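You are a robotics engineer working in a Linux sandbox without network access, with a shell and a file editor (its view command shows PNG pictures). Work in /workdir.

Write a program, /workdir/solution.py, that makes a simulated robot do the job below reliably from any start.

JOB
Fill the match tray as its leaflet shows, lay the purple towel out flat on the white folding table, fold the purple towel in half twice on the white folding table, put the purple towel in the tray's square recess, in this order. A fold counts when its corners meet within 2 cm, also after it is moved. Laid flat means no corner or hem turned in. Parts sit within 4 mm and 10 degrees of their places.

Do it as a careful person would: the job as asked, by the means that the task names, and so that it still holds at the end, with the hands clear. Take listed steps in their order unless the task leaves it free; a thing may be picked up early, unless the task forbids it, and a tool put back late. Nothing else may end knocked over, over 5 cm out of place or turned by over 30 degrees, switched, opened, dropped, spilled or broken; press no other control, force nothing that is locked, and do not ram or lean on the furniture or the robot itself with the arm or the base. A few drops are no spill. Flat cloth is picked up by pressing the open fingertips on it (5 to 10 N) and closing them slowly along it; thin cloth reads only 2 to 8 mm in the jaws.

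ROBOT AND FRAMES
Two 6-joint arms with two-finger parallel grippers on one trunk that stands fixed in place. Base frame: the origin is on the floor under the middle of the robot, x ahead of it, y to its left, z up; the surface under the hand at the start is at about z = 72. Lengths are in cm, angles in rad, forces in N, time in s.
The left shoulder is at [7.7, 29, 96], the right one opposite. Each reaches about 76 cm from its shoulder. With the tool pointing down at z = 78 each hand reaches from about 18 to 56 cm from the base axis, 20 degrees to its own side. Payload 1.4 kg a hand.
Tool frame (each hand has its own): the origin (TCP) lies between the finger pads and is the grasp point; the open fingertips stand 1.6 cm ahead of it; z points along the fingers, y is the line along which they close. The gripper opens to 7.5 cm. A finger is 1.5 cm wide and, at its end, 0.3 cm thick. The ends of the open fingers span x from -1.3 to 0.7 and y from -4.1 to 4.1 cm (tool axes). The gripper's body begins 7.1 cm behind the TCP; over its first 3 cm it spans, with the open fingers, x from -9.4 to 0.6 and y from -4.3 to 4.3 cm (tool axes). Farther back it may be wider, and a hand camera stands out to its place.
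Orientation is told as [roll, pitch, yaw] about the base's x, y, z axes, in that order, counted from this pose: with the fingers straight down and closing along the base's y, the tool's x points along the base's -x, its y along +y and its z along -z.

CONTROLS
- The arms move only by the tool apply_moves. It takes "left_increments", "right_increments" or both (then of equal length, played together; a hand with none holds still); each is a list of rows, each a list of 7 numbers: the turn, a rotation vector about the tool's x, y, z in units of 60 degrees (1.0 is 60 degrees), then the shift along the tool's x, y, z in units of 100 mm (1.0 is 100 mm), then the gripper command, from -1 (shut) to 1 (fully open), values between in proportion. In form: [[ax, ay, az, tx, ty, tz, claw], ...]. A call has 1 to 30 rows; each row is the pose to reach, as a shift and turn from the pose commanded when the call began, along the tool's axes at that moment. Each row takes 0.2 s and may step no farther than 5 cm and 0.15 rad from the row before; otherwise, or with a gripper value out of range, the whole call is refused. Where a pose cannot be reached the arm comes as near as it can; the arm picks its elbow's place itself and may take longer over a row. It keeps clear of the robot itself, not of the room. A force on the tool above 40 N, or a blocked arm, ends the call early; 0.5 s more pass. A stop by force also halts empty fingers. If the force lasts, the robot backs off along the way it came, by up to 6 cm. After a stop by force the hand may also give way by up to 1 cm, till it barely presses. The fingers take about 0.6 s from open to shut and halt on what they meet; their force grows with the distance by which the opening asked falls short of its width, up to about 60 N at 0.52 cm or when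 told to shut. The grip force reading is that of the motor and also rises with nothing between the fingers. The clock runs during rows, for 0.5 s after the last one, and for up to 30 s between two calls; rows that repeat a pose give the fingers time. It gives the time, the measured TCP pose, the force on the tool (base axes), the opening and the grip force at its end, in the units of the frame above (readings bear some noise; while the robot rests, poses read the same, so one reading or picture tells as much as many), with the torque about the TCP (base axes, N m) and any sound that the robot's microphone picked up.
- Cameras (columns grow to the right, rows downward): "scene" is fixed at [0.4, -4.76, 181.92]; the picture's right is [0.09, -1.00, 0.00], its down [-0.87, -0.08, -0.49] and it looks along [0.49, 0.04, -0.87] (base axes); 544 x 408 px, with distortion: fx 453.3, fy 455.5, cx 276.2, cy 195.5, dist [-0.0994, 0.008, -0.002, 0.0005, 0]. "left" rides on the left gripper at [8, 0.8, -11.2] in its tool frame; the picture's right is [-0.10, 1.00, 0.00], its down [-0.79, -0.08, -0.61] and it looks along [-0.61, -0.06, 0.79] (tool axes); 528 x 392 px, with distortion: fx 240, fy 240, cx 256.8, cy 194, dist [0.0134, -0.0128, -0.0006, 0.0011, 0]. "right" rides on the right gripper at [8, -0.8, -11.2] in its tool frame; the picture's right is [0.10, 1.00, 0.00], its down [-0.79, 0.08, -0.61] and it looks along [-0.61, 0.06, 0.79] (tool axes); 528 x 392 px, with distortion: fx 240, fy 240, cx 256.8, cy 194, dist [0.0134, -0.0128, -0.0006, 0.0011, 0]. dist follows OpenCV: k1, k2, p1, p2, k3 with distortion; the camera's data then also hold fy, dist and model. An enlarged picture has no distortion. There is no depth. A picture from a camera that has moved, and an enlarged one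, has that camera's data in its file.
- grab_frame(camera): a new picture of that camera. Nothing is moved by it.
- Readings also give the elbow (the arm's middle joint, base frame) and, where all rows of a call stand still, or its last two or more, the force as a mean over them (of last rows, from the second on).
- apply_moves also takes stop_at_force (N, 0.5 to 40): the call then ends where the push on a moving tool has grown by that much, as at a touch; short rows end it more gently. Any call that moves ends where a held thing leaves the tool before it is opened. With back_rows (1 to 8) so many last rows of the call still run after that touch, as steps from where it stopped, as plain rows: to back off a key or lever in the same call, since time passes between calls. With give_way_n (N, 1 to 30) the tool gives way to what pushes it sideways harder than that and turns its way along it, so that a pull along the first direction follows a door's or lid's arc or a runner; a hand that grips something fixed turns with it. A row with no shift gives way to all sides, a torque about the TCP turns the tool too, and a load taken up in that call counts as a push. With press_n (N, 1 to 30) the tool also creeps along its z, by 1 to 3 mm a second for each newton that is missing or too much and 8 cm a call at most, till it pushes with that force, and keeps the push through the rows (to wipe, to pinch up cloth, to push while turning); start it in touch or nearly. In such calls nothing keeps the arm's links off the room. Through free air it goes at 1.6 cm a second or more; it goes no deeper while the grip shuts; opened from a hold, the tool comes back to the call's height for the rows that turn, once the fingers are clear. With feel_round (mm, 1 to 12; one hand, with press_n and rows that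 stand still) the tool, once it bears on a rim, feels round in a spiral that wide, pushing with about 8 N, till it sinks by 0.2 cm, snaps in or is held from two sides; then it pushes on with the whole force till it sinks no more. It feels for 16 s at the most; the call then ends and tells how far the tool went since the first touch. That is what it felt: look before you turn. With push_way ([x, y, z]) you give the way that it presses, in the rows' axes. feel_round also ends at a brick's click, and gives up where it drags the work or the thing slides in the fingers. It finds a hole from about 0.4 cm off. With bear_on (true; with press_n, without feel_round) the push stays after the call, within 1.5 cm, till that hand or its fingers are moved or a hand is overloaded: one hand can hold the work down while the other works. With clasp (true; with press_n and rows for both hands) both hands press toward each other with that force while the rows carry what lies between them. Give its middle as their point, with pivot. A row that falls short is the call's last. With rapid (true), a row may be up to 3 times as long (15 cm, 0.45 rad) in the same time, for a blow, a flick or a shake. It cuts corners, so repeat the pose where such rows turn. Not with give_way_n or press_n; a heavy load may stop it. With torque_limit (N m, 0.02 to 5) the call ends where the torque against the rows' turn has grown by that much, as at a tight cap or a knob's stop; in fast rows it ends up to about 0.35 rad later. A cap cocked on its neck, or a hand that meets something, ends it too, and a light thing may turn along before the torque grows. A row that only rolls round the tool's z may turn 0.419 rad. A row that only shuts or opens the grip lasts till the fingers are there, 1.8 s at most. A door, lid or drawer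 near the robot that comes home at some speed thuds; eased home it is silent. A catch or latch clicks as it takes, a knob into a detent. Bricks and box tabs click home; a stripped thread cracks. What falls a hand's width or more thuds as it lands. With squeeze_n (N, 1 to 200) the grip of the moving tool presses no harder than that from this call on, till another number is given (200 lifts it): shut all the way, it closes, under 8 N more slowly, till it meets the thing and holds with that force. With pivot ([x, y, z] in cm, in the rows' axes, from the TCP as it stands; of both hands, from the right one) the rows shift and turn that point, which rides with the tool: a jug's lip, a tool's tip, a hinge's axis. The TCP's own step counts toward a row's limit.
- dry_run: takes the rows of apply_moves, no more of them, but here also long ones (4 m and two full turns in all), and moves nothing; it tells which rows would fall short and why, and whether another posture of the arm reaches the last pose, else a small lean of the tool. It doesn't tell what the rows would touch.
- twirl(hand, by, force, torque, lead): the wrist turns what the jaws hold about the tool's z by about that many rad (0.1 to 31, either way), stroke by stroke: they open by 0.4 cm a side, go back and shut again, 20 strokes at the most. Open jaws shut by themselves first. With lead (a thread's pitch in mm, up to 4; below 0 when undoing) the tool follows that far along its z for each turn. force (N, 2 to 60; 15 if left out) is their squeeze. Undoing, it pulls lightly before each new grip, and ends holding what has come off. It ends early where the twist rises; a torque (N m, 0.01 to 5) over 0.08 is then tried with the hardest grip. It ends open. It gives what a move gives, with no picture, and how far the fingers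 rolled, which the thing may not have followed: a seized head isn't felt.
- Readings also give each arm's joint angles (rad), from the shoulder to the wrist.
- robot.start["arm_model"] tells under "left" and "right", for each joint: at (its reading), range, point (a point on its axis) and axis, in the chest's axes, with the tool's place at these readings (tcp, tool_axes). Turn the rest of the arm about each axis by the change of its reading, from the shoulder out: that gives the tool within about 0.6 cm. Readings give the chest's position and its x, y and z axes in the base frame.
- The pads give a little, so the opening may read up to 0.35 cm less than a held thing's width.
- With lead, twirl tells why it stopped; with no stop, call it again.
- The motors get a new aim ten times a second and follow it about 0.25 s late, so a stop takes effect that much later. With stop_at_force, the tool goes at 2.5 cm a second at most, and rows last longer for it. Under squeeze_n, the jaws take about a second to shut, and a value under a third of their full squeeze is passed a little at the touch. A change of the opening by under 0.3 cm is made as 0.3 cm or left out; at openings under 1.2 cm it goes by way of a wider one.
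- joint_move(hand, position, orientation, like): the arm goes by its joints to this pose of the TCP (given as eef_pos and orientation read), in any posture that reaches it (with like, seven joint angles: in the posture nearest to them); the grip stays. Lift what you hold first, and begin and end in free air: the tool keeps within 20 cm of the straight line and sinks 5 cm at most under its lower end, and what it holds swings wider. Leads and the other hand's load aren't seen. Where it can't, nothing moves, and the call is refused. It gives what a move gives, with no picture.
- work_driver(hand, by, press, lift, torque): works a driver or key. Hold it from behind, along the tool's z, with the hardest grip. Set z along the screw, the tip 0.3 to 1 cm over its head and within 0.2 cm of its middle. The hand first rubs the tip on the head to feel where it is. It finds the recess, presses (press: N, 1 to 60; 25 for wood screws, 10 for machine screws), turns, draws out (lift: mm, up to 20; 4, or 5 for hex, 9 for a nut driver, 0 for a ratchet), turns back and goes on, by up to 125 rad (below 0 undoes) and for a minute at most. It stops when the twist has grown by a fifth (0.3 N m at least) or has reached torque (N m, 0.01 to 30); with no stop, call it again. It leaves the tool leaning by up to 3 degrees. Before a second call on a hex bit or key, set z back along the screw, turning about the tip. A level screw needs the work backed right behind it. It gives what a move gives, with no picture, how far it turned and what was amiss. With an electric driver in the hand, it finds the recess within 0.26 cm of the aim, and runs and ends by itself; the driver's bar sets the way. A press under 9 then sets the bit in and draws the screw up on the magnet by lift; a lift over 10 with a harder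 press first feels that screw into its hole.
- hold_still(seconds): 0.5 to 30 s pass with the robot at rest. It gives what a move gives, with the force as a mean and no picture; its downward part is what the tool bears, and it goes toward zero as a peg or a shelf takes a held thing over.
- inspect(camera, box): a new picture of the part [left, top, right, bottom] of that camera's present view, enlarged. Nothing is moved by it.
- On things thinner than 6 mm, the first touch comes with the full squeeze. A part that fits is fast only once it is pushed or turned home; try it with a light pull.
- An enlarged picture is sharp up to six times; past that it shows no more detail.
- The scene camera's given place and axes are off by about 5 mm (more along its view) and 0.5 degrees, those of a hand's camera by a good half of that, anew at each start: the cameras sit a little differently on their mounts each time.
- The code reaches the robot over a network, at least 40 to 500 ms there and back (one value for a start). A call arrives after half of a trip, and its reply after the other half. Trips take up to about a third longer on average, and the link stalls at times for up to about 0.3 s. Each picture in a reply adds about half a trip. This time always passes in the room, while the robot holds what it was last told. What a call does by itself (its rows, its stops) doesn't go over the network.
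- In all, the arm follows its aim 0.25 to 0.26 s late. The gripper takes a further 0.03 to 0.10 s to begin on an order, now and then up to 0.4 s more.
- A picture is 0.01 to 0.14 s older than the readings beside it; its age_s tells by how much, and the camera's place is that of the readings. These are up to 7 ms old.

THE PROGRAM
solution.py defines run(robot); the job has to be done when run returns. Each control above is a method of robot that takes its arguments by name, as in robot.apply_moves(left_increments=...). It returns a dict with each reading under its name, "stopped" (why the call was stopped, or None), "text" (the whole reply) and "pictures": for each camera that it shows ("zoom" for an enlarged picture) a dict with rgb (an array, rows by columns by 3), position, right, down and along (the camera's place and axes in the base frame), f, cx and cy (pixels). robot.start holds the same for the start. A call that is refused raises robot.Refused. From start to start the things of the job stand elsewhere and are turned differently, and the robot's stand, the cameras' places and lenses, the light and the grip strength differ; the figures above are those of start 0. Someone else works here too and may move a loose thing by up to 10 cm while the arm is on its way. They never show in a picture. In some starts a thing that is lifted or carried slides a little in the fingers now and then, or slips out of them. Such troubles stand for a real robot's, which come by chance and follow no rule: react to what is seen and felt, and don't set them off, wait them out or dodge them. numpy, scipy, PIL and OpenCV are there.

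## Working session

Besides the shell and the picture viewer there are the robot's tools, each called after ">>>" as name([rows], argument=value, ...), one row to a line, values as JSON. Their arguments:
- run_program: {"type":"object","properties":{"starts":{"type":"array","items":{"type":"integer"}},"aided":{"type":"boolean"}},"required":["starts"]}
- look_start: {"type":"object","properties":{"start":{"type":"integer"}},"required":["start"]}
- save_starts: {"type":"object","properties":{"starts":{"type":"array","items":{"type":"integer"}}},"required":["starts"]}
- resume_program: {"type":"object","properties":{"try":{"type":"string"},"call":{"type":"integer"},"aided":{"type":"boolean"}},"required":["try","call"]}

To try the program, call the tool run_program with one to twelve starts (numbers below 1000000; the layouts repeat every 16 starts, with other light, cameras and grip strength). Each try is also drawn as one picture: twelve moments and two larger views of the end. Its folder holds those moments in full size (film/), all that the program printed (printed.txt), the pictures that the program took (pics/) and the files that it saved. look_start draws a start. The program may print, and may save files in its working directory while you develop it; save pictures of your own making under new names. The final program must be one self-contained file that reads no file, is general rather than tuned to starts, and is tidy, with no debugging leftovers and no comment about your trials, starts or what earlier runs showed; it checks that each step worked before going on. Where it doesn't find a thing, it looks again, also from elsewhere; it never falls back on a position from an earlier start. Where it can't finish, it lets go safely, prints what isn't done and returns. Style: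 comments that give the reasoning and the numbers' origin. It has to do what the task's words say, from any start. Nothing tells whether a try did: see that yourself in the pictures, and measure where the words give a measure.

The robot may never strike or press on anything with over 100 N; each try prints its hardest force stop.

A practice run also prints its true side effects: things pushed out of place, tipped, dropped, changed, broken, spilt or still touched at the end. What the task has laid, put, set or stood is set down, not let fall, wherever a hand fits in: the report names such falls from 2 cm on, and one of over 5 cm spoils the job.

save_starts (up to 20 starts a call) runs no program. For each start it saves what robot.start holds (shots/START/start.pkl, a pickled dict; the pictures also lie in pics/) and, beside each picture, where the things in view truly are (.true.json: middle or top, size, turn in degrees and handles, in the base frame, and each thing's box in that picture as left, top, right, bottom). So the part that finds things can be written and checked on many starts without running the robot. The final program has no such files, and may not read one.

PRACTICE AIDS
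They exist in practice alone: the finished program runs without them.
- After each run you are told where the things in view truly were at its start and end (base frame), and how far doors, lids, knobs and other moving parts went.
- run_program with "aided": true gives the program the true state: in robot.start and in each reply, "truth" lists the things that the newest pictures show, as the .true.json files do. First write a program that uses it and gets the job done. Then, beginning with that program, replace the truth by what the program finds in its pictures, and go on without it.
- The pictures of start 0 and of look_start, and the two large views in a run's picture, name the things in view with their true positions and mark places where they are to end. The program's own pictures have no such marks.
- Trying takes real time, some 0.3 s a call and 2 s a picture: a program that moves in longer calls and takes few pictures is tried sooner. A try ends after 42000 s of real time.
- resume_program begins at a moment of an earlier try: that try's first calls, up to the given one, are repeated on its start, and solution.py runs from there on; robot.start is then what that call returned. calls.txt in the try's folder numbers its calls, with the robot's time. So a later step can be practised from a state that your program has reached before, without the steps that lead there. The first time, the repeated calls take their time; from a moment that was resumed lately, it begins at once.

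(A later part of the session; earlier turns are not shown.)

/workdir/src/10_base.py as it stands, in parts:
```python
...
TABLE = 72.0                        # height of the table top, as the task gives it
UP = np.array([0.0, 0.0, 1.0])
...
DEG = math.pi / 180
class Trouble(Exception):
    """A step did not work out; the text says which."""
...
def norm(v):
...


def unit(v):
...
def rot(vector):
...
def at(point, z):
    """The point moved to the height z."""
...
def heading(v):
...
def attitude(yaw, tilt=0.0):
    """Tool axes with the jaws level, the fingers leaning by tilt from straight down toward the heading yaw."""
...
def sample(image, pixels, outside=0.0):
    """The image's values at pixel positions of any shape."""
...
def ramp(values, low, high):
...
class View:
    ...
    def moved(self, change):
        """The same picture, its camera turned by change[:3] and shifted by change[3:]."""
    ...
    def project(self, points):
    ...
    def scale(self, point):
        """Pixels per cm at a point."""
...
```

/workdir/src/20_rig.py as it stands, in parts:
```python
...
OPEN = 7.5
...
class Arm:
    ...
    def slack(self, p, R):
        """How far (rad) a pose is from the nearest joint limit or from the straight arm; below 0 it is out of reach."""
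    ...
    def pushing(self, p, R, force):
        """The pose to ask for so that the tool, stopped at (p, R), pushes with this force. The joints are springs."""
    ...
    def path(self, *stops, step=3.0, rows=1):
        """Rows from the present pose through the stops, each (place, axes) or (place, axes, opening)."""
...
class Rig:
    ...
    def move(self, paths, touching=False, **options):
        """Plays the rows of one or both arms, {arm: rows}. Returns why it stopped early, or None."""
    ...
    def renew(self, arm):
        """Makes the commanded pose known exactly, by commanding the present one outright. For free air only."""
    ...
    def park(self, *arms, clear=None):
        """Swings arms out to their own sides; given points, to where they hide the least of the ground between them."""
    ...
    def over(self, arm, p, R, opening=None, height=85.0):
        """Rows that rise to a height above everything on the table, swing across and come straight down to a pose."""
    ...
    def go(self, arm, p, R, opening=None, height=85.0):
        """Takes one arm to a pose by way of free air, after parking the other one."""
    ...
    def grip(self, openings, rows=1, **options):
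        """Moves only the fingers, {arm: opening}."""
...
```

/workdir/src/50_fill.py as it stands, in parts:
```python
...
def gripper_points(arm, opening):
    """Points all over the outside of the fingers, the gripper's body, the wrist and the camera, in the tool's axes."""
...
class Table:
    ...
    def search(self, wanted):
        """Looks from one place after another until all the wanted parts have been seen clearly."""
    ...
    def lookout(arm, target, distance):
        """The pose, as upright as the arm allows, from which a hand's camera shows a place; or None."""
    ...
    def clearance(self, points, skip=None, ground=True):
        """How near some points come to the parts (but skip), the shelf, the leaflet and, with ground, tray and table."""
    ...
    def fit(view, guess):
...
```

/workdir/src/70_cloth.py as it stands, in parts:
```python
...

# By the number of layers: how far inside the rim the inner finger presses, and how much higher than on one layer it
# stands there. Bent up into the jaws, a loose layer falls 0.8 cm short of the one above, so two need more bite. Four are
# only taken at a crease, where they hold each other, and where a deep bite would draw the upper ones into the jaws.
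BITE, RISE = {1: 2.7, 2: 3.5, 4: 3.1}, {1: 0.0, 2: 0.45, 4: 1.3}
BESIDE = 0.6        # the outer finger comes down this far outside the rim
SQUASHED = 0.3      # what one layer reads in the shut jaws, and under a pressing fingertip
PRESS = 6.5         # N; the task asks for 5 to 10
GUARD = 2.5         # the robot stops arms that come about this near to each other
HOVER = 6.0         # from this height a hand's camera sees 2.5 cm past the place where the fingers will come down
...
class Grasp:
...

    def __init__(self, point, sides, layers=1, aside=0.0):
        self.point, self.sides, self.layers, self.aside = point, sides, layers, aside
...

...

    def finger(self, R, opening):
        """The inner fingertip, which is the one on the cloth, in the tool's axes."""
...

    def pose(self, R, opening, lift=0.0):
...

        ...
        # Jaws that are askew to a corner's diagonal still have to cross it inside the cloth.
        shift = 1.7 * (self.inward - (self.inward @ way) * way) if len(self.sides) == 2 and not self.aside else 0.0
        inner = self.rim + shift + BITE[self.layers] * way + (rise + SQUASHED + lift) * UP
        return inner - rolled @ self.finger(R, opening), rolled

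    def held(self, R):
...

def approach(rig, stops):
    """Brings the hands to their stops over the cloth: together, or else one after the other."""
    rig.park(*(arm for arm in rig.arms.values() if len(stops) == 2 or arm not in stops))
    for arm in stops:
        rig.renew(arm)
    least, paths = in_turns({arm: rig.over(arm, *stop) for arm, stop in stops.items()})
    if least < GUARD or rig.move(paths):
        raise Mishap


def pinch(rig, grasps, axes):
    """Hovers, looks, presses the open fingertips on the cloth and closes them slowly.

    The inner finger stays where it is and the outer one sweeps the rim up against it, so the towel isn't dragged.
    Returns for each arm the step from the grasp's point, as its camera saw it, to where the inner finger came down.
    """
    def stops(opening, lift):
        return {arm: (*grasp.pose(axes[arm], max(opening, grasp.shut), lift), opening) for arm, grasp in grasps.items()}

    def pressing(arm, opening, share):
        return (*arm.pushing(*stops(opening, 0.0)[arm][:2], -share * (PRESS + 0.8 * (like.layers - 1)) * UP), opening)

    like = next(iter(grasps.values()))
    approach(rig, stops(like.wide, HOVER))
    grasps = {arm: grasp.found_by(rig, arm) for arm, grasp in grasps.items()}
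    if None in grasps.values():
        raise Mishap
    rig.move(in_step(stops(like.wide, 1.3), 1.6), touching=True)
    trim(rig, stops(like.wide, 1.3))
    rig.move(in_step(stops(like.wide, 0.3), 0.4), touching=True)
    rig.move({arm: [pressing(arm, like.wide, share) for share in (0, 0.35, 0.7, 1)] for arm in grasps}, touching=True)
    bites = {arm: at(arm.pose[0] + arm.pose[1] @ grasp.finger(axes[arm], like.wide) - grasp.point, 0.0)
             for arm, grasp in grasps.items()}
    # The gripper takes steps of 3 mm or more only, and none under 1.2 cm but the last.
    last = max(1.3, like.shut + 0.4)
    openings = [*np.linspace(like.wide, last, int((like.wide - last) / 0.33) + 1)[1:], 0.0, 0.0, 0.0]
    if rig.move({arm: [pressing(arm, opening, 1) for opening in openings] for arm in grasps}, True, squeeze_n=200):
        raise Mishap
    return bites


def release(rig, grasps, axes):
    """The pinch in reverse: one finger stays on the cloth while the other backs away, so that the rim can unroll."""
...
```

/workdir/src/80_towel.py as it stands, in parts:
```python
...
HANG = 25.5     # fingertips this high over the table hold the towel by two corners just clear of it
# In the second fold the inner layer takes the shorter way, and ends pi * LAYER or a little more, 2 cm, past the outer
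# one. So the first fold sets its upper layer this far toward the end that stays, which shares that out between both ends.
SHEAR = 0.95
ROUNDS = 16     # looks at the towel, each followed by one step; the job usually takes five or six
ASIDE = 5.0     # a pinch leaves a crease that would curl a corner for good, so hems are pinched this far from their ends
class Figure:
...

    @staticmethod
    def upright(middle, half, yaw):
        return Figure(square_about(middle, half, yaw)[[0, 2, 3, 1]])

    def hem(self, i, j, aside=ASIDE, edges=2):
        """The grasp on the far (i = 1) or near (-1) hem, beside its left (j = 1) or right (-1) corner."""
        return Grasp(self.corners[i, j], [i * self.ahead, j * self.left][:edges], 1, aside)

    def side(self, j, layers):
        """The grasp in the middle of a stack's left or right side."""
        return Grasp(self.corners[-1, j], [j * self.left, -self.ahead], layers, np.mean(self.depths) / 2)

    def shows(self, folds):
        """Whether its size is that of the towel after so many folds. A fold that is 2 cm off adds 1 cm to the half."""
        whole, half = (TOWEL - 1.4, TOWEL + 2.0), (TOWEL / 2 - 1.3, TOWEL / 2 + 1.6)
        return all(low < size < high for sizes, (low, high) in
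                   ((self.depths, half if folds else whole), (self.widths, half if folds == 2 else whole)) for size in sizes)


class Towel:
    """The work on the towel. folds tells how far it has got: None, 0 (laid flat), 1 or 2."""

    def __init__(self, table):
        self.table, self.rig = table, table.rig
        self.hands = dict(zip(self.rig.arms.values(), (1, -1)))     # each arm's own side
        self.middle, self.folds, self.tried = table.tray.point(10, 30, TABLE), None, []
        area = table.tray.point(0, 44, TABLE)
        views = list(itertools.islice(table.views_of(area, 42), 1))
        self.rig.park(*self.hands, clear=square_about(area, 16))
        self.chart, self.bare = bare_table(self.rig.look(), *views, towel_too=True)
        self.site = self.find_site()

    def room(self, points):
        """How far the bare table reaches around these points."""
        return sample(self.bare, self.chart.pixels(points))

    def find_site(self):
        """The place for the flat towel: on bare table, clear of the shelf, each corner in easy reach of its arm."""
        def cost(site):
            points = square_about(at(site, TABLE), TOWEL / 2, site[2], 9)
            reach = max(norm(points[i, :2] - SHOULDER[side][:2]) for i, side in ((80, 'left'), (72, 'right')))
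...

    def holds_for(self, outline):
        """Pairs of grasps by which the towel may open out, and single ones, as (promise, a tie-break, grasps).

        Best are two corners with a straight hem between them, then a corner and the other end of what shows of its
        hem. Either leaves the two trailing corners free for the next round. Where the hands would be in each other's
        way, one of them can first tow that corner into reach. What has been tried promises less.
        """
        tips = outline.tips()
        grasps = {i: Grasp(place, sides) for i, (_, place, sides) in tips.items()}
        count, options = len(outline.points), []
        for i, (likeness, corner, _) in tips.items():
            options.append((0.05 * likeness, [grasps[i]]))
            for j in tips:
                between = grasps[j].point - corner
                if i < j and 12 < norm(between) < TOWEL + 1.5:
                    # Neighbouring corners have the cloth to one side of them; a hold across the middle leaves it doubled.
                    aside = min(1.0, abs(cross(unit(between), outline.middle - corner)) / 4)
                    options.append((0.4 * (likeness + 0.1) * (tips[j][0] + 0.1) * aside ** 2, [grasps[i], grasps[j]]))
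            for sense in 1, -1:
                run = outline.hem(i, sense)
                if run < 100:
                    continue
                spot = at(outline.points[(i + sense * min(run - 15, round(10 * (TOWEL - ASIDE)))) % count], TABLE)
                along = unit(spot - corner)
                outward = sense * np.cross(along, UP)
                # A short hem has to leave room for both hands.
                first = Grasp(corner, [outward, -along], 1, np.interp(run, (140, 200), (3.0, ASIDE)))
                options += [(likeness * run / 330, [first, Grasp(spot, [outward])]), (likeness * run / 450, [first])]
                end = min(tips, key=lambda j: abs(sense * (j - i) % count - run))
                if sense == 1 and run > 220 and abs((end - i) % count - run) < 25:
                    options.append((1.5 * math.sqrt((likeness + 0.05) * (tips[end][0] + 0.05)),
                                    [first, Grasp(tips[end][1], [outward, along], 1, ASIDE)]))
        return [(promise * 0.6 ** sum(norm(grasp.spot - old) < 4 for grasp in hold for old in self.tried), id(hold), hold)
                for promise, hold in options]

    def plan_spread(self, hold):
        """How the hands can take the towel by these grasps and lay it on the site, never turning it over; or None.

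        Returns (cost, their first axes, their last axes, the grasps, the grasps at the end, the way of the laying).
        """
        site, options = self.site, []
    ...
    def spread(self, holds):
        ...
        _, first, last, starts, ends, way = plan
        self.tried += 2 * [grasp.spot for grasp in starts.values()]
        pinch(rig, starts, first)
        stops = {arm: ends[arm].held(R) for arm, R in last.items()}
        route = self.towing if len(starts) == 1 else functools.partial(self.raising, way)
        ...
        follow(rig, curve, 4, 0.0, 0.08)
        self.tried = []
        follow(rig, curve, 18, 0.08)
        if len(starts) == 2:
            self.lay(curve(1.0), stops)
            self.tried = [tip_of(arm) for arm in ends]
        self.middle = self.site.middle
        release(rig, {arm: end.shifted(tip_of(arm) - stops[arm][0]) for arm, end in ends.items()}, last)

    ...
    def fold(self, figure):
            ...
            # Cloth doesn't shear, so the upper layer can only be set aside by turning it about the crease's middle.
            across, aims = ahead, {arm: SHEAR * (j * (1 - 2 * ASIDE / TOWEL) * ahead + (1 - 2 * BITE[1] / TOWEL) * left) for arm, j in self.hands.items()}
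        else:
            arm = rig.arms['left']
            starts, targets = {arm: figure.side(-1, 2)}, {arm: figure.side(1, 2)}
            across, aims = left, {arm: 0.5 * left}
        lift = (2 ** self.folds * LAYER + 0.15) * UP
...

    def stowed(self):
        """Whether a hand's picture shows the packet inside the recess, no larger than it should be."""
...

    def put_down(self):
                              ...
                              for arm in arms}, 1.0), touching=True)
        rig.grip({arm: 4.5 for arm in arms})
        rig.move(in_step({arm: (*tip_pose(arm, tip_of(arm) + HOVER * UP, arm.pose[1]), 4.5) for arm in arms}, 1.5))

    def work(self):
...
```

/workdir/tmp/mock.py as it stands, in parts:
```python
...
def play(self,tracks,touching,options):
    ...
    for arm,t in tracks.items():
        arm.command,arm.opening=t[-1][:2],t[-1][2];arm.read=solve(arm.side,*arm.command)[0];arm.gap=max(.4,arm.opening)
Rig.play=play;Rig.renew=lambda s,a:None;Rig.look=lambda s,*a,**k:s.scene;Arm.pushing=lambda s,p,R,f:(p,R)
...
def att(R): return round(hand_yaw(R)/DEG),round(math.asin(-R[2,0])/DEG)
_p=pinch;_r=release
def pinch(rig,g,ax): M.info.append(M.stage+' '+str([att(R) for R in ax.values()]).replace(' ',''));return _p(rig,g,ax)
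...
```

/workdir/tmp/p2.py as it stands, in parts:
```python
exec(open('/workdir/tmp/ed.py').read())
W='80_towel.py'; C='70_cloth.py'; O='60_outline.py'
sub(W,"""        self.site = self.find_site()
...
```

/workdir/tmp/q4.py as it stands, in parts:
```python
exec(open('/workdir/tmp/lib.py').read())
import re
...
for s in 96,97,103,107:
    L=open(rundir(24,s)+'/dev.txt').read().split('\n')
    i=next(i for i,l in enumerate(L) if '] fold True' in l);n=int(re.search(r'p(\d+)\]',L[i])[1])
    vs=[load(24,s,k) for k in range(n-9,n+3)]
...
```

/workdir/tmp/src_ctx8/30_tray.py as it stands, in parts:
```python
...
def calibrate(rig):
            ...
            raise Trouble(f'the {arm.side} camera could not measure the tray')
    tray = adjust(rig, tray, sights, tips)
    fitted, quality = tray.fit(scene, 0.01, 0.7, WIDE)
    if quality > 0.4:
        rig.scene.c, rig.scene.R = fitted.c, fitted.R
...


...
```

View /workdir/tmp/a.png

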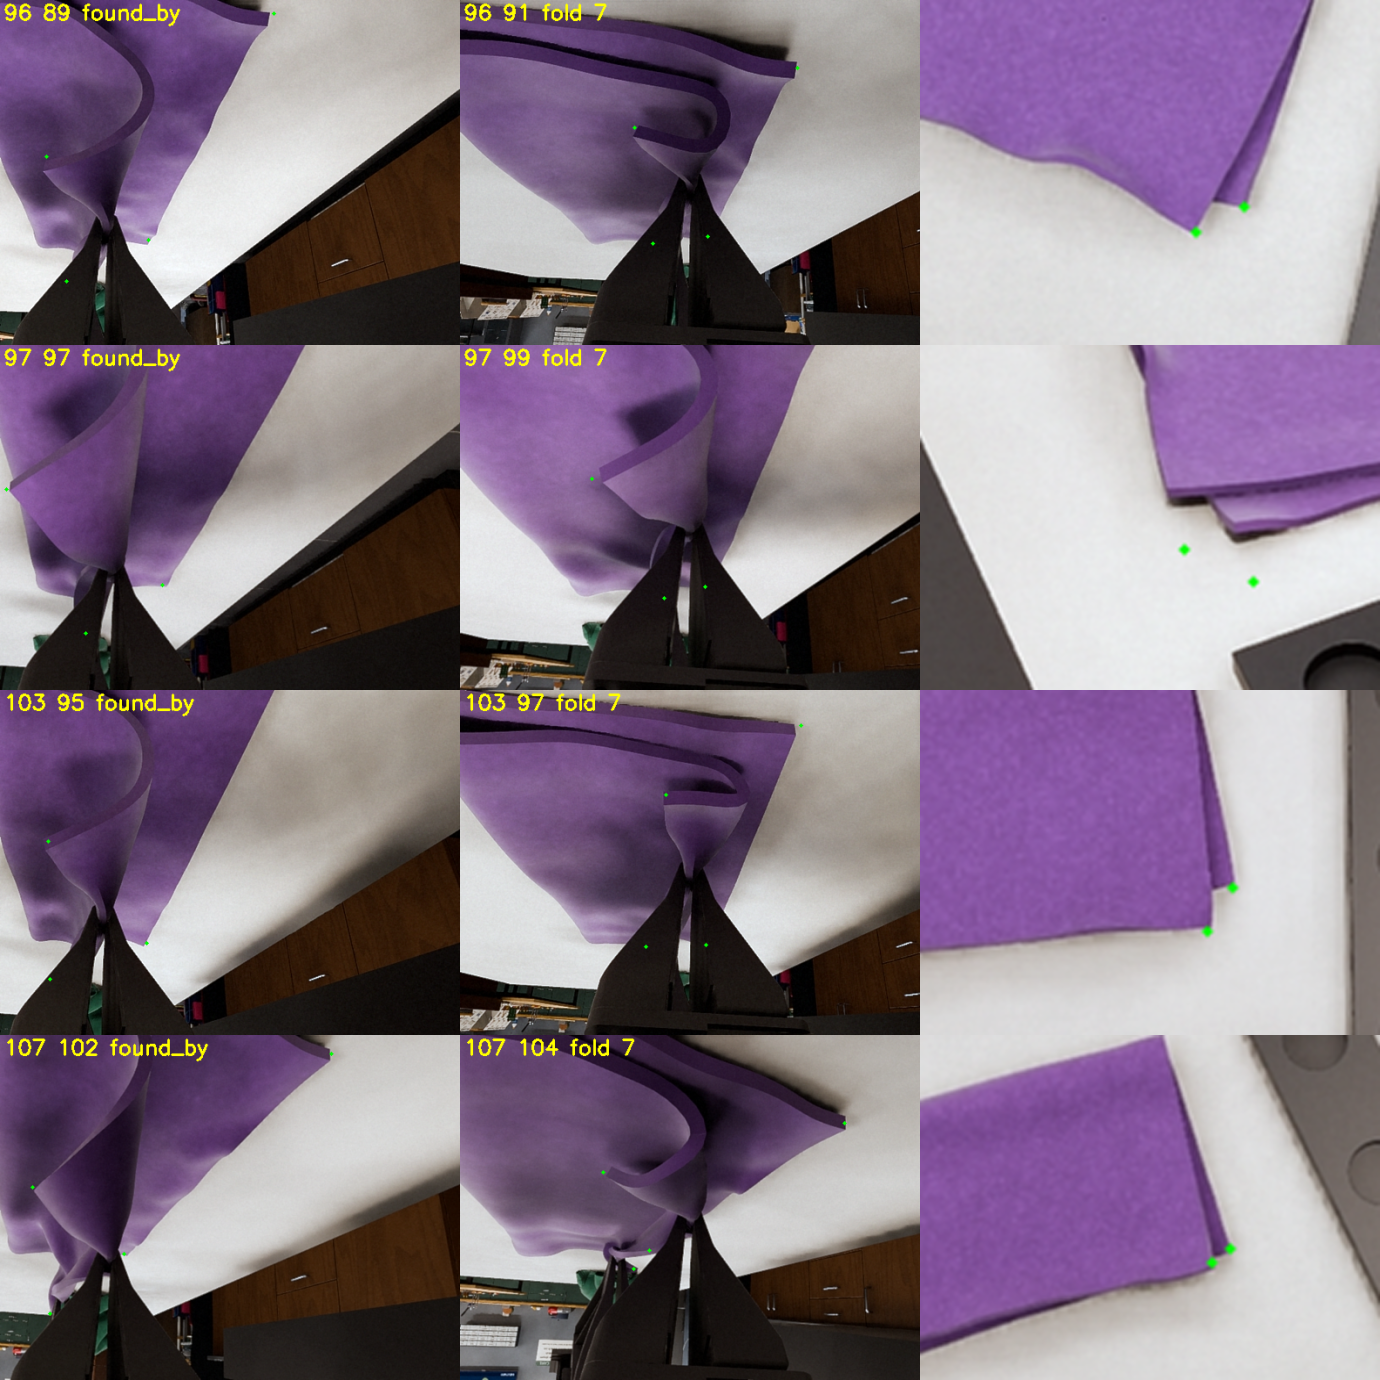

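```bash
cd /workdir
grep -l "left the tool" runs/0{13,15,24}_start*/dev.txt | while read f; do echo $f; grep -B3 -A1 "STOPPED.*left the tool" $f | grep "take_part\|PLAY STOP\|] pinch\|follow" | sed 's/array//g; s/  */ /g; s/; the commanded pose is now the measured one//' | cut -c1-200; done
cat > tmp/q5.py <<'E'
exec(open('/workdir/tmp/lib.py').read())
ims=[]
for r,s,name in (15,7,'timer'),(24,101,'pick'):
    L=open(rundir(r,s)+'/dev.txt').read().split('\n');import re
    l=next(l for l in L if 'left the tool' in l);n=int(re.search(r'p(\d+)\]',l)[1]);k=0
    for m in range(n,n+40):
        v=load(r,s,m);t=v.truth[NAMES[name]];c=np.array(t['centre']);px=v.project(c)
        if m==n+3: print(t)
        if v.shows(px,15) and sample(v.hidden,px)==0 and k<4 and (m>n):
            w=int(9*v.scale(c));im=cv2.resize(cv2.getRectSubPix(u8(v),(w*4//3,w),tuple(map(float,px))),(400,300),interpolation=cv2.INTER_CUBIC)
            cv2.putText(im,'%d %s %.0fpx/cm'%(m,v.cam,v.scale(c)),(4,20),0,.6,(0,255,255),2);ims.append(im);k+=1
sheet(ims,4,400)
E
python3 tmp/q5.py
```

```text
runs/015_start7/dev.txt
[ 273.6 912 p41] take_part [0.1 0. 2.04] gap 2.3
[ 275.1 917 p41] PLAY STOP stopped in row 4 (right hand): the held thing left the tool [('right', ([34.13, -0.88, 84.81]), ([ 47.97, -28.38, 84.58]))]
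runs/024_start101/dev.txt
[ 324.8 1011 p47] take_part [0.16 0. 1.73] gap 1.51
[ 326.4 1021 p47] PLAY STOP stopped in row 5 (right hand): the held thing left the tool [('right', ([32.25, 0.76, 85.27]), ([ 47.93, -27.96, 84.62]))]
runs/024_start103/dev.txt
[ 474.7 1850 p75] pinch [('left', (75, 10), 'gap', 0.0, 'tip', ([41.59, 24.9 , 72.18]), 'bite', ([-0.3 , -2.89, 0. ])), ('right', (85, 41), 'gap', 0.24, 'tip', ([48.64, 15.8 , 72.29]), 'bite', ([-2.85
[ 476.6 1869 p75] PLAY STOP stopped in row 5 (left hand): the held thing left the tool [('left', ([41.76, 25.26, 77.04]), ([42.01, 25.03, 78.74])), ('right', ([48.44, 15.07, 76.73]), ([48.17, 15.31, 7
runs/024_start106/dev.txt
[ 468.8 1869 p69] pinch [('left', (-56, 2), 'gap', 0.48, 'tip', ([47.44, 18.74, 72.25]), 'bite', ([-7.3 , -0.98, 0. ])), ('right', (34, 41), 'gap', 0.46, 'tip', ([35.21, 20.59, 72.26]), 'bite', ([ 6.4
[ 470.4 1893 p69] follow 4 [('l', ([47.57, 18.74, 76.24]), 'off', ([ 0.02, -0.01, 0.1 ]), 0.25), ('r', ([35.49, 20.39, 76.08]), 'off', ([ 0.15, -0.07, -0.06]), 0.46)]
[ 471.8 1910 p69] PLAY STOP stopped in row 4 (left hand): the held thing left the tool [('left', ([48.19, 18.78, 81.9 ]), ([59.3 , 18. , 99.67])), ('right', ([35.39, 19.33, 81.8 ]), ([54.66, 4.99, 99.
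runs/024_start107/dev.txt
[ 415.9 1562 p65] pinch [('left', (83, -15), 'gap', 0.0, 'tip', ([57.33, 22.02, 72.31]), 'bite', ([-0.09, -2.14, 0. ])), ('right', (33, 41), 'gap', 0.43, 'tip', ([47.78, 15.96, 72.57]), 'bite', ([ 1.4
[ 417.6 1579 p65] PLAY STOP stopped in row 5 (left hand): the held thing left the tool [('left', ([57.14, 22.01, 77.63]), ([57.46, 22.28, 78.42])), ('right', ([47.47, 15.54, 77.46]), ([48.26, 15.44, 7
{'name': 'sand shot timer', 'centre': [38.2, 3.4, 73.2], 'size': [2.4, 2.4, 5.0], 'yaw': -46.0, 'tilt': 90, 'foot_top_z': [71.7, 74.7]}
{'name': 'capped tip pick', 'centre': [31.0, 3.4, 72.8], 'size': [1.6, 1.6, 4.2], 'yaw': -8.0, 'tilt': 90, 'foot_top_z': [71.7, 73.9]}
```

View /workdir/tmp/a.png

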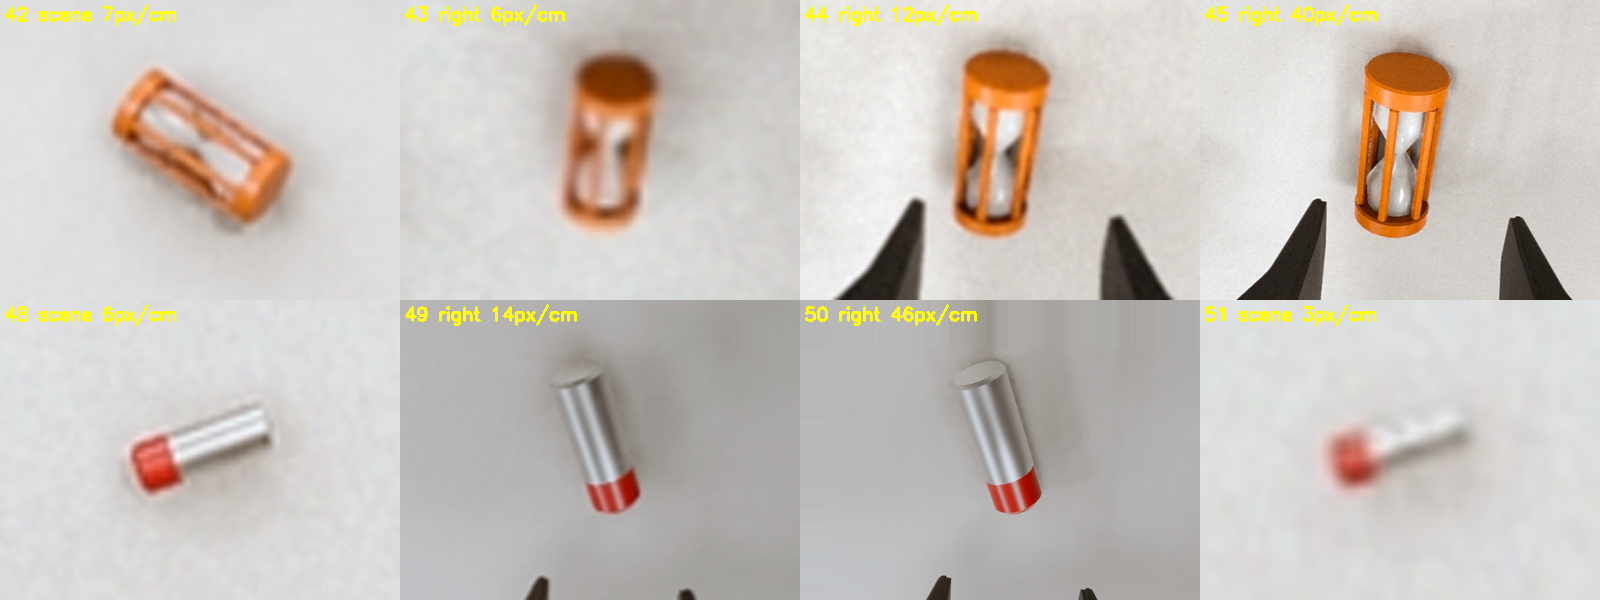

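```bash
cd /workdir && grep -h "low inner\|down inner\|in inner\|shut inner\|RES\|STOP\|release r" runs/025_start10/dev.txt | sed 's/^\[[^]]*\]//; s/  */ /g' | cut -c1-170 | head -24
```

```text
 RES start PACKET [0.3 -0.5 2.4] [-0.2 0.8 0.9] [0.7 0.8 0.4] [0.0 0.0 0.4] maxH 1.39 max3 2.42 mid [32.8 16.8 73.2]
 low inner 1.06 z 3.99 outer -1.19 z 0.82 gap 3.89 F [-1.4 -0.2 1.5]
 down inner 0.86 z 3.40 outer -1.34 z 0.24 gap 3.85 F [-0.7 -1.2 5.3]
 in inner 2.09 z 3.43 outer -0.14 z 0.27 gap 3.87 F [-1.2 -5.1 6.5]
 RES in PACKET [0.3 -0.5 2.4] [-0.2 0.8 0.9] [0.7 0.8 0.4] [0.0 0.0 0.4] maxH 1.39 max3 2.42 mid [32.8 16.8 73.2]
 shut inner 2.69 z 1.04 outer 2.20 z 0.33 gap 0.86 F [-0.07 -2.05 5.46]
 RES shut PACKET [0.3 -0.4 2.4] [-0.3 0.8 0.9] [0.7 0.9 0.4] [0.0 0.0 0.4] maxH 1.36 max3 2.42
 release r inner 2.39 z 1.75 outer -0.87 z 0.43 gap 3.52 F [-0.2 0.1 -0.2]
 release r inner 2.05 z 7.45 outer -1.22 z 6.14 gap 3.52 F [ 0.5 0.8 -0.8]
 RES cycle roll 55 b 2.8 carry 30 gap 0.77 PACKET [0.2 -0.4 2.4] [-0.3 0.9 0.8] [0.7 0.8 0.4] [0.0 0.0 0.4] maxH 1.39 max3 2.39 mid [32.4 13.9 73.2]
 low inner 1.23 z 4.08 outer -1.12 z 0.76 gap 4.07 F [-0.9 -0.8 0.2]
 down inner 1.09 z 3.56 outer -1.24 z 0.25 gap 4.05 F [-0.4 0.7 4. ]
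 in inner 2.09 z 3.61 outer -0.25 z 0.28 gap 4.07 F [-0.5 -5.6 5.8]
 RES in PACKET [0.2 -0.4 2.4] [-0.3 0.9 0.8] [0.7 0.8 0.4] [0.0 0.0 0.4] maxH 1.39 max3 2.39 mid [32.4 13.9 73.2]
 shut inner 2.74 z 1.04 outer 2.24 z 0.32 gap 0.88 F [-0.71 -2.47 4.88]
 RES shut PACKET [0.1 -0.5 2.4] [-0.4 0.8 0.8] [0.6 0.8 0.4] [0.0 0.0 0.4] maxH 1.39 max3 2.44
 release r inner 2.35 z 1.79 outer -0.90 z 0.45 gap 3.52 F [-1. -0.6 0.3]
 release r inner 2.21 z 7.58 outer -1.06 z 6.26 gap 3.52 F [ 1.1 0.5 -0.8]
 RES cycle roll 55 b 2.8 carry 0 gap 0.81 PACKET [-0.0 -0.4 2.4] [-0.3 1.0 0.8] [0.7 0.9 0.4] [0.0 0.0 0.4] maxH 1.48 max3 2.49 mid [32.1 11.3 73.2]
 low inner 2.20 z 4.30 outer -1.14 z 0.97 gap 4.71 F [-0.4 -1. 0.9]
 down inner 2.07 z 3.50 outer -1.26 z 0.20 gap 4.69 F [-0.8 -1.8 5.3]
 in inner 2.22 z 3.55 outer -1.13 z 0.23 gap 4.71 F [-0.9 -5.1 6.2]
 RES in PACKET [-0.0 -0.4 2.4] [-0.3 1.0 0.8] [0.7 0.9 0.4] [0.0 0.0 0.4] maxH 1.48 max3 2.49 mid [32.1 11.3 73.2]
 STOPPED stopped in row 4 (right hand): the force on the tool passed its limit at 40 N (the readings are from after the stop); the commanded pose is now the measured one
```

```bash
cd /workdir && cat > tmp/p13a.py <<'E'
exec(open('/workdir/tmp/ed.py').read());W='80_towel.py';C='70_cloth.py';O='60_outline.py'
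# --- calibration
sub(T,"""    tray = adjust(rig, tray, sights, tips)
    fitted, quality = tray.fit(scene, 0.01, 0.7, WIDE)
""","""    seen, tray = tray.point(0, 0), adjust(rig, tray, sights, tips)
    # The hands may place the tray 3 cm from where the scene camera saw it, so that camera is first turned to match.
    aim = np.cross(unit(seen - scene.c), unit(tray.point(0, 0) - scene.c))
    fitted, quality = tray.fit(scene.moved(np.r_[aim, 0, 0, 0]), 0.01, 0.7, WIDE)
""")
# --- grasps
between(C,"# By the number of layers","BESIDE =","""# By the number of layers: how far inside the rim the inner finger presses, and how much higher than on one layer it
# stands there. Bent up into the jaws, a loose layer falls 0.8 cm short of the one above, so two need more bite.
# Four are scooped up at a crease, and these numbers only tell how they are laid down.
BITE, RISE = {1: 2.7, 2: 3.5, 4: 2.2}, {1: 0.0, 2: 0.45, 4: 1.3}
""")
sub(C,"""GUARD = 2.5 ""","""SCOOP = 58 * DEG    # a finger pushed along the table jams unless it leans by more than the angle of friction, about 45
GUARD = 2.5 """)
between(C,"    def __init__(self, point, sides, layers=1, aside=0.0):","    def finger(self, R, opening):",'''    def __init__(self, point, sides, layers=1, aside=0.0, bite=None):
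        self.point, self.sides, self.layers, self.aside = point, sides, layers, aside
        self.diagonal = len(sides) == 2 and not aside
        self.inward = -unit(sum(sides) if self.diagonal else sides[0])
        self.yaw = heading(self.inward) + math.pi / 2       # of a hand that closes straight across the rim
        self.bite = bite or BITE[layers]
        self.wide, self.shut = self.bite + BESIDE, layers * SQUASHED
        self.rim = point - aside * sides[-1]
        self.spot = self.rim + self.bite * self.inward      # where the inner finger presses

    def shifted(self, step, deeper=0.0):
        return Grasp(self.point + step, self.sides, self.layers, self.aside, self.bite + deeper)

    def span(self, R):
        """The opening that puts the outer finger beside the cloth; jaws that are askew to a hem need more."""
        return self.wide if self.diagonal else self.wide / max(0.7, abs(R[:, 1] @ self.inward))

''')
sub(C,"""        shift = 1.7 * (self.inward - (self.inward @ way) * way) if len(self.sides) == 2 and not self.aside else 0.0
        inner = self.rim + shift + BITE[self.layers] * way + (rise + SQUASHED + lift) * UP
        return inner - rolled @ self.finger(R, opening), rolled
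""","""        inner = self.rim + 1.7 * (self.inward - (self.inward @ way) * way) + self.bite * way if self.diagonal else self.spot
        return inner + (rise + SQUASHED + lift) * UP - rolled @ self.finger(R, opening), rolled

    def scooping(self, R, inside, opening, lift=0.0):
        \"\"\"The tool's pose and opening with the hand rolled far over and its lower fingertip that far inside the rim.\"\"\"
        rolled = rot(SCOOP * np.cross(self.inward, UP)) @ R
        lower = self.rim + inside * self.inward + (SQUASHED + lift) * UP
        return lower - rolled @ (self.finger(R, opening) * [1, -1, 1]), rolled, opening
""")
between(C,"def approach(rig, stops):","def release(",'''def approach(rig, stops):
    """Brings the hands to their stops over the cloth; where their ways would cross, first to places farther apart."""
    rig.park(*(arm for arm in rig.arms.values() if len(stops) == 2 or arm not in stops))
    for arm in stops:
        rig.renew(arm)
    middle = np.mean([stop[0] for stop in stops.values()], 0)
    for apart in 0.0, 4.0, 8.0:
        paths = {arm: rig.over(arm, p + apart * unit(p - middle), *rest) for arm, (p, *rest) in stops.items()}
        least, paths = in_turns(paths)
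        if least > GUARD - 0.5:
            break
    if least < GUARD - 0.5 or rig.move(paths) or apart and rig.move(in_step(stops, 2.0)):
        raise Mishap


def pinch(rig, grasps, axes):
    """Hovers, looks, presses the open fingertips on the cloth and closes them slowly; a hand that misses tries deeper.

    The inner finger stays where it is and the outer one sweeps the rim up against it, so the towel isn't dragged.
    Returns for each arm the step from the grasp's point, as its camera saw it, to where the inner finger came down.
    """
    def stops(lift):
        return {arm: (*grasp.pose(axes[arm], grasp.span(axes[arm]), lift), grasp.span(axes[arm]))
                for arm, grasp in grasps.items()}

    def pressing(arm, opening, share):
        grasp = grasps[arm]
        force = -share * (PRESS + 0.8 * (grasp.layers - 1)) * UP
        return (*arm.pushing(*grasp.pose(axes[arm], max(opening, grasp.shut)), force), opening)

    approach(rig, stops(HOVER))
    bites = {}
    for _ in range(2):
        grasps = {arm: grasp.found_by(rig, arm) for arm, grasp in grasps.items()}
        if None in grasps.values():
            break
        spans = {arm: stop[2] for arm, stop in stops(0.0).items()}
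        rig.move(in_step(stops(1.3), 1.6), touching=True)
        trim(rig, stops(1.3))
        rig.move(in_step(stops(0.3), 0.4), touching=True)
        rig.move({arm: [pressing(arm, spans[arm], share) for share in (0, 0.35, 0.7, 1)] for arm in grasps}, True)
        for arm, grasp in grasps.items():
            bites[arm] = at(arm.pose[0] + arm.pose[1] @ grasp.finger(axes[arm], spans[arm]) - grasp.point, 0.0)
        # The gripper takes steps of 3 mm or more only, and none under 1.2 cm but the last.
        count = int((min(spans.values()) - 1.3) / 0.33) + 1
        if rig.move({arm: [pressing(arm, opening, 1) for opening in (*np.linspace(spans[arm], 1.3, count)[1:], 0, 0, 0)]
                     for arm in grasps}, True, squeeze_n=200):
            break
        grasps = {arm: grasp.shifted(0.0, 0.7) for arm, grasp in grasps.items() if arm.gap < 0.6 * SQUASHED}
        if not grasps:
            return bites
        rig.move(in_step(stops(HOVER), 1.2), touching=True)
    raise Mishap


def scoop(rig, arm, grasp, R):
    """Slides one fingertip along the table under a stack's crease while the other closes down on it.

    A pinch would bend the stack up into the jaws, which draws the upper layers out of line.
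    """
    approach(rig, {arm: (*grasp.pose(R, 4.0, HOVER), 4.0)})
    grasp = grasp.found_by(rig, arm)
    if grasp is None or rig.move({arm: arm.path(*(grasp.scooping(R, -1.2, 4.0, lift) for lift in (3.5, 0.6)), step=1.6)}):
        raise Mishap
    p, rolled, _ = grasp.scooping(R, -1.2, 4.0)
    rig.move({arm: [(*arm.pushing(p, rolled, -force * UP), 4.0) for force in (0, 1.5, 3)]}, touching=True)
    touch = np.clip(arm.pose[0][2] - p[2], -0.4, 0.4)
    # The upper fingertip comes down 2.8 cm inside the rim, and the lower one passes under it.
    rows = [grasp.scooping(R, inside, 4.0, touch) for inside in np.linspace(-1.2, 2.8 - 4.0 * math.cos(SCOOP), 6)]
    rows += [(*grasp.scooping(R, 2.8 - max(opening, 1.1) * math.cos(SCOOP), max(opening, 1.1), touch)[:2], opening)
             for opening in (*np.linspace(4.0, 1.6, 8)[1:], 0, 0, 0)]
    if rig.move({arm: [(*arm.pushing(p, axes, -1.5 * UP), opening) for p, axes, opening in rows]}, True,
                squeeze_n=200) or arm.gap < 2 * SQUASHED:
        raise Mishap


''')
# --- towel
between(W,"# In the second fold the inner","ROUNDS =","""# In the second fold the inner layer takes the shorter way, and ends pi * LAYER, 1.7 cm, past the outer one. The first
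# fold makes up for most of that: its upper hem lies 0.8 cm short by itself, and is set this far toward the end that stays.
SHEAR = 0.45
""")
between(W,"    def holds_for(self, outline):","    @staticmethod\n    def towing",'''    def holds_for(self, outline):
        """Pairs of grasps by which the towel may open out, and single ones, as (promise, a tie-break, grasps).

        Best are two neighbouring corners, a hem's length apart; then a corner and the other end of what shows of its
        hem. Either leaves the two trailing corners free for the next round. A heap can also be towed by one corner,
        which draws it out and into reach, but would spoil a towel that is mostly open. What has been tried promises less.
        """
        tips, count, options = outline.tips(), len(outline.points), []
        towing = 0.03 + ramp(outline.area, 430, 300)

        def beside(i, sense):
            """The grasp on the hem that leaves a tip forward (1) or backward (-1), if enough of that hem shows."""
            corner, run = tips[i][1], outline.hem(i, sense)
            along = unit(at(outline.points[(i + sense * min(run, 80)) % count], TABLE) - corner)
            # A short hem has to leave room for both hands.
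            return run >= 55 and Grasp(corner, [sense * np.cross(along, UP), -along], 1, np.interp(run, (140, 200), (3, ASIDE)))

        corners = {i: Grasp(place, sides) for i, (_, place, sides) in tips.items()}
        for i, (likeness, corner, _) in tips.items():
            options.append((0.1 * towing * likeness, [corners[i]]))
            for j in tips:
                between = tips[j][1] - corner
                if not 12 < norm(between) < TOWEL + 1.5:
                    continue
                # Neighbouring corners have the cloth to one side of them; a hold across the middle leaves it doubled.
                promise = (math.sqrt((likeness + 0.05) * (tips[j][0] + 0.05)) * (0.4 + ramp(norm(between), 20, 24.5))
                           * ramp(cross(unit(between), outline.middle - corner), 0, 5) ** 2)
                for first, second in itertools.product((beside(i, 1), corners[i]), (beside(j, -1), corners[j])):
                    if first and second and promise > 0.02:
                        options.append((promise * (1 - 0.15 * (first.diagonal + second.diagonal)), [first, second]))
            for sense in 1, -1:
                run = outline.hem(i, sense)
                if run >= 100:
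                    first = beside(i, sense)
                    spot = at(outline.points[(i + sense * min(run - 15, round(10 * (TOWEL - ASIDE)))) % count], TABLE)
                    options += [(likeness * run / 380, [first, Grasp(spot, first.sides[:1])]),
                                (towing * likeness * run / 450, [first])]
        return [(promise * 0.85 ** sum(norm(grasp.spot - old) < 4 for grasp in hold for old in self.tried), id(hold), hold)
                for promise, hold in options]

    def plan_spread(self, hold):
        """How the hands can take the towel by these grasps and lay it on the site, never turning it over; or None.

        Returns (cost, their first axes, their last axes, the grasps, the grasps at the end, the way of the laying).
        """
        site, options = self.site, []
        for arms, i in itertools.product(itertools.permutations(self.hands, len(hold)), (1, -1)):
            starts = {arm: hold[arms.index(arm)] for arm in self.hands if arm in arms}
            left, right = (list(starts.values())[k].point for k in (0, -1))
            ends = {arm: site.hem(i, self.hands[arm], start.aside, len(start.sides)) for arm, start in starts.items()}
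            way, plan, extra = i * site.ahead, None, 0.0
            if len(hold) == 1:
                goal = ends[arms[0]].point
                pull = unit(goal - left)
                plan = norm(goal - left) > 10 and transfer(self.table, starts, ends, self.towing, 40, 60)
                # A tow back across the heap would only roll it over; and what trails should end on the site.
                extra = 4 * pull @ hold[0].inward + norm(goal - 14 * pull - site.middle) / 3
            elif i * cross(left - right, self.middle - right) > 0:
                # Cloth on the robot's side of the hands is laid down outward, the hands ending at the far edge.
                # They stay as far apart as they are. One that holds a plain hem takes all of the shortfall.
                loose = [arm for arm, grasp in starts.items() if len(grasp.sides) == 1] or list(starts)
                shortfall = np.subtract(*(math.dist(*(grasp.spot for grasp in each.values())) for each in (ends, starts)))
                for arm in loose:
                    ends[arm] = ends[arm].shifted(-shortfall / len(loose) * self.hands[arm] * site.left)
                plan = transfer(self.table, starts, ends, functools.partial(self.raising, way), 40, 70)
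            if plan:
                options.append((plan[0] + extra, *plan[1:], starts, ends, way))
        return min(options, key=lambda option: option[0], default=None)

''')
sub(W,"""        self.tried += 2 * [grasp.spot for grasp in starts.values()]
        pinch(rig, starts, first)
""","""        before, self.tried = self.tried, self.tried + 4 * [grasp.spot for grasp in starts.values()]
        pinch(rig, starts, first)
""")
sub(W,"""        self.tried = []
        follow(rig, curve, 18, 0.08)
        if len(starts) == 2:
            self.lay(curve(1.0), stops)
            self.tried = [tip_of(arm) for arm in ends]
""","""        self.tried = []
        follow(rig, curve, 18, 0.08)
        if len(starts) == 2:
            self.lay(curve(1.0), stops)
            self.tried = before[-4:] + [tip_of(arm) for arm in ends]
""")
sub(W,"""            across, aims = ahead, {arm: SHEAR * (j * (1 - 2 * ASIDE / TOWEL) * ahead + (1 - 2 * BITE[1] / TOWEL) * left) for arm, j in self.hands.items()}
""","""            # A hem that is let go unrolls 2.5 mm past the mirror image.
            across, aims = ahead, {arm: (0.25 + j * SHEAR * (1 - 2 * ASIDE / TOWEL)) * ahead
                                   + SHEAR * (1 - 2 * BITE[1] / TOWEL) * left for arm, j in self.hands.items()}
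""")
sub(W,"{arm: 0.5 * left}","{arm: 0.6 * left}")
between(W,"    @staticmethod\n    def sledging","    def stowed(self):",'''    @staticmethod
    def sledging(arm, start, end, scooped, first, last):
        """The curve that draws the packet along behind its raised crease, from the fingertips' pose scooped.

        Hanging free, its layers would swing apart. 4.5 cm up, the leading edge clears the ball rest and the tray's rim.
        """
        (origin, R0), (goal, R1) = scooped, end.held(last)
        length = norm(goal - origin)
        knots = np.array([origin, origin - length / 4 * start.inward, goal + length / 2 * end.inward, goal])

        def curve(t):
            place = np.array([(1 - t) ** 3, 3 * t * (1 - t) ** 2, 3 * t * t * (1 - t), t ** 3]) @ knots
            gone = norm((place - origin)[:2])
            rise = min(1.0, gone / 3, norm((place - goal)[:2]) / 7)
            R = blend(blend(R0, start.held(first)[1], ramp(gone, 2, 10)), R1, ramp(t, 0.25, 0.75))
            return {arm: (at(place, place[2] + rise * (TABLE + 4.5 - place[2])), R)}

        return curve

    def plan_stow(self, arm, figure):
        """The grasps and the hand's axes at both ends of the packet's way, as (start, end, first, last).

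        The hand stays square to the packet. Its tilt and the packet's place in the recess, where there are 2.5 cm to
        spare, are chosen so that it passes between the shelf and the balls.
        """
        table, tray, start, yaw = self.table, self.table.tray, figure.side(-1, 4), heading(figure.ahead)
        turn = rot([0, 0, tray.yaw - yaw])
        for tilt, shift in sorted(itertools.product(range(-12, 37, 4), np.arange(-3, 4) * 0.5),
                                  key=lambda choice: abs(choice[0] - 6) / 10 + abs(choice[1])):
            end = Grasp(tray.point(RECESS_U + shift, 0, TRAY_FLOOR) + turn @ (start.point - figure.middle),
                        [turn @ side for side in start.sides], 4, start.aside)
            first, last = attitude(yaw, tilt * DEG), attitude(tray.yaw, tilt * DEG)
            p, R, _ = start.scooping(first, 2.2, 1.1)
            poses = [(p, R, 1.1), start.scooping(first, -1.2, 4.0)]
            poses += [(*end.pose(last, end.wide + 0.9, lift), end.wide + 0.9) for lift in (0, HOVER)]
            if (all(arm.slack(p, R) > 0.02 and table.clearance(p + gripper_points(arm, gap) @ R.T, None, False) > 0.5
                    for p, R, gap in poses)
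                    and passable(table, self.sledging(arm, start, end, (p + R @ pad(R), R), first, last))):
                return start, end, first, last
        raise Trouble('the recess is out of reach')

    def stow(self, figure):
        """Takes the packet by its last crease, where no layer can slip out or shift, and lays it in the recess."""
        table, rig, arm = self.table, self.rig, self.rig.arms['right']
        pose = table.lookout(arm, table.tray.point(0, 0), 34)
        if pose:
            rig.go(arm, *pose, OPEN)
            table.update_tray(arm)
        start, end, first, last = self.plan_stow(arm, figure)
        scoop(rig, arm, start, first)
        curve = self.sledging(arm, start, end, (tip_of(arm), arm.pose[1]), first, last)
        follow(rig, curve, 8, 0.0, 0.15)
        follow(rig, curve, 30, 0.15)
        release(rig, {arm: end}, {arm: last})
        self.middle = table.tray.point(RECESS_U, 0, TRAY_FLOOR)

''')
sub(W,"""        rig.grip({arm: 4.5 for arm in arms})
        rig.move(in_step({arm: (*tip_pose(arm, tip_of(arm) + HOVER * UP, arm.pose[1]), 4.5) for arm in arms}, 1.5))
""","""        # A rolled hand rises as it opens, or its lower finger would push on the table.
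        for rises in {arm: 2.3 * abs(arm.pose[1][2, 1]) for arm in arms}, dict.fromkeys(arms, HOVER):
            rig.move(in_step({arm: (arm.pose[0] + rises[arm] * UP, arm.pose[1], 4.5) for arm in arms}, 0.8), touching=True)
""")
E
python3 tmp/p13a.py && sed -i 's/arm.gap=max(.4,arm.opening)/arm.gap=max(.9,arm.opening)/' tmp/mock.py
sed -i "s/^_p=pinch;_r=release/_p=pinch;_r=release;_ps=Towel.plan_stow\ndef ps(s,a,f):\n    r=_ps(s,a,f);M.info.append('STOW tilt %d u %.1f'%(att(r[2])[1],s.table.tray.local(r[1].rim)[0]-RECESS_U));return r\nTowel.plan_stow=ps/" tmp/mock.py && time python3 tmp/mock.py "[0,1,3,5,7,9,10,11,12,15]" 1.0 2>&1 | sed 's/spread1 .*fold1/fold1/' | cut -c1-260
```

```text
0 tray [ 39.5 -29.9] site [42.62 14.39] -10 [True, True] 4s fold1 [(-100,18),(80,31)] >[(-100,18),(80,31)] fold2 [(-10,10)] >[(-10,10)] STOW tilt 4 u 0.0 >[(0,4)]
       {'spread1': [0.03, 4.89, 3.03], 'spread-1': [0.03, 4.68, 3.36], 'fold1': [0.13, 6.77, 3.65], 'fold2': [0.41, 5.08, 9.0], 'stow': [0.27, 2.76, 9.0]}
1 tray [ 39.5 -34.9] site [38.93  9.87] -7 [True, True] 5s fold1 [(-97,25),(83,25)] >[(-97,25),(83,25)] fold2 [(-7,10)] >[(-7,10)] STOW tilt 4 u 0.0 >[(0,4)]
       {'spread1': [0.15, 5.61, 3.03], 'spread-1': [0.03, 4.01, 3.33], 'fold1': [0.4, 3.68, 3.74], 'fold2': [0.41, 1.92, 9.0], 'stow': [0.26, 2.78, 9.0]}
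3 tray [ 34.5 -19.9] site [42.74 24.24] -7 [True, True] 4s fold1 [(-97,10),(63,41)] >[(-97,10),(-257,41)] fold2 [(-7,10)] >[(-7,10)] STOW tilt 0 u 0.0 >[(0,0)]
       {'spread1': [0.01, 3.37, 3.04], 'spread-1': [0.01, 4.54, 3.36], 'fold1': [0.21, 6.34, 3.81], 'fold2': [0.41, 5.71, 9.0], 'stow': [0.3, 1.0, 9.0]}
5 tray [ 34.5 -34.9] site [39.75 11.46] -6 [True, True] 5s fold1 [(-96,25),(84,25)] >[(-96,25),(84,25)] fold2 [(-6,10)] >[(-6,10)] STOW tilt 0 u -0.0 >[(0,0)]
       {'spread1': [0.13, 6.84, 3.03], 'spread-1': [0.03, 4.96, 3.33], 'fold1': [0.37, 4.63, 3.74], 'fold2': [0.41, 2.9, 9.0], 'stow': [0.31, 1.0, 9.0]}
7 tray [ 34.5 -34.9] site [39.68  9.62] 3 [True, True] 5s fold1 [(-87,18),(-267,31)] >[(-87,18),(-267,31)] fold2 [(3,10)] >[(3,10)] STOW tilt 0 u 0.0 >[(0,0)]
       {'spread1': [0.13, 6.84, 3.03], 'spread-1': [0.03, 5.42, 3.32], 'fold1': [0.35, 5.65, 3.65], 'fold2': [0.41, 3.32, 9.0], 'stow': [0.32, 1.0, 9.0]}
9 tray [ 39.5 -29.9] site [41.9  16.83] -19 [True, True] 4s fold1 [(-109,18),(71,31)] >[(-109,18),(71,31)] fold2 [(-19,10)] >[(-19,10)] STOW tilt 4 u 0.0 >[(0,4)]
       {'spread1': [0.01, 5.44, 2.94], 'spread-1': [0.03, 4.37, 3.02], 'fold1': [0.05, 4.71, 3.65], 'fold2': [0.41, 2.87, 9.0], 'stow': [0.27, 2.78, 9.0]}
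10 tray [ 39.5 -29.9] site [41.04 14.58] -11 [True, True] 4s fold1 [(-101,18),(79,31)] >[(-101,18),(79,31)] fold2 [(-11,10)] >[(-11,10)] STOW tilt 4 u 0.0 >[(0,4)]
       {'spread1': [0.03, 4.11, 3.03], 'spread-1': [0.03, 4.68, 3.13], 'fold1': [0.22, 4.89, 3.65], 'fold2': [0.41, 3.17, 9.0], 'stow': [0.27, 2.77, 9.0]}
11 tray [ 34.5 -19.9] site [42.14 24.9 ] -6 [False, True] 3s spread1 [(-96,10),(54,41)] >[(-98,10),(52,41)] spread-1 [(-96,18),(84,31)] >[(-98,18),(82,31)] fold2 [(-6,10)] >[(-6,10)] STOW tilt 0 u -0.0 >[(0,0)]
       {'spread1': [0.01, 2.37, 2.65], 'spread-1': [0.01, 4.54, 3.36], 'fold2': [0.41, 5.23, 9.0], 'stow': [0.3, 1.0, 9.0]}
12 tray [ 34.5 -39.9] site [40.9   5.32] 0 [True, True] 5s fold1 [(-90,25),(90,25)] >[(-90,25),(90,25)] fold2 [(0,10)] >[(0,10)] STOW tilt 4 u 0.0 >[(0,4)]
       {'spread1': [0.23, 8.18, 3.11], 'spread-1': [0.03, 6.1, 3.27], 'fold1': [0.34, 6.9, 3.74], 'fold2': [0.31, 5.4, 9.0], 'stow': [0.3, 0.44, 9.0]}
15 tray [ 39.5 -34.9] site [39.06  7.73] 2 [True, True] 6s fold1 [(-88,25),(-268,25)] >[(-88,25),(-268,25)] fold2 [(2,10)] >[(2,10)] STOW tilt 4 u 0.0 >[(0,4)]
       {'spread1': [0.17, 6.09, 3.11], 'spread-1': [0.04, 5.18, 3.31], 'fold1': [0.35, 5.2, 3.74], 'fold2': [0.41, 3.2, 9.0], 'stow': [0.26, 2.77, 9.0]}
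real	0m45.605s
user	0m45.608s
sys	0m0.109s
```

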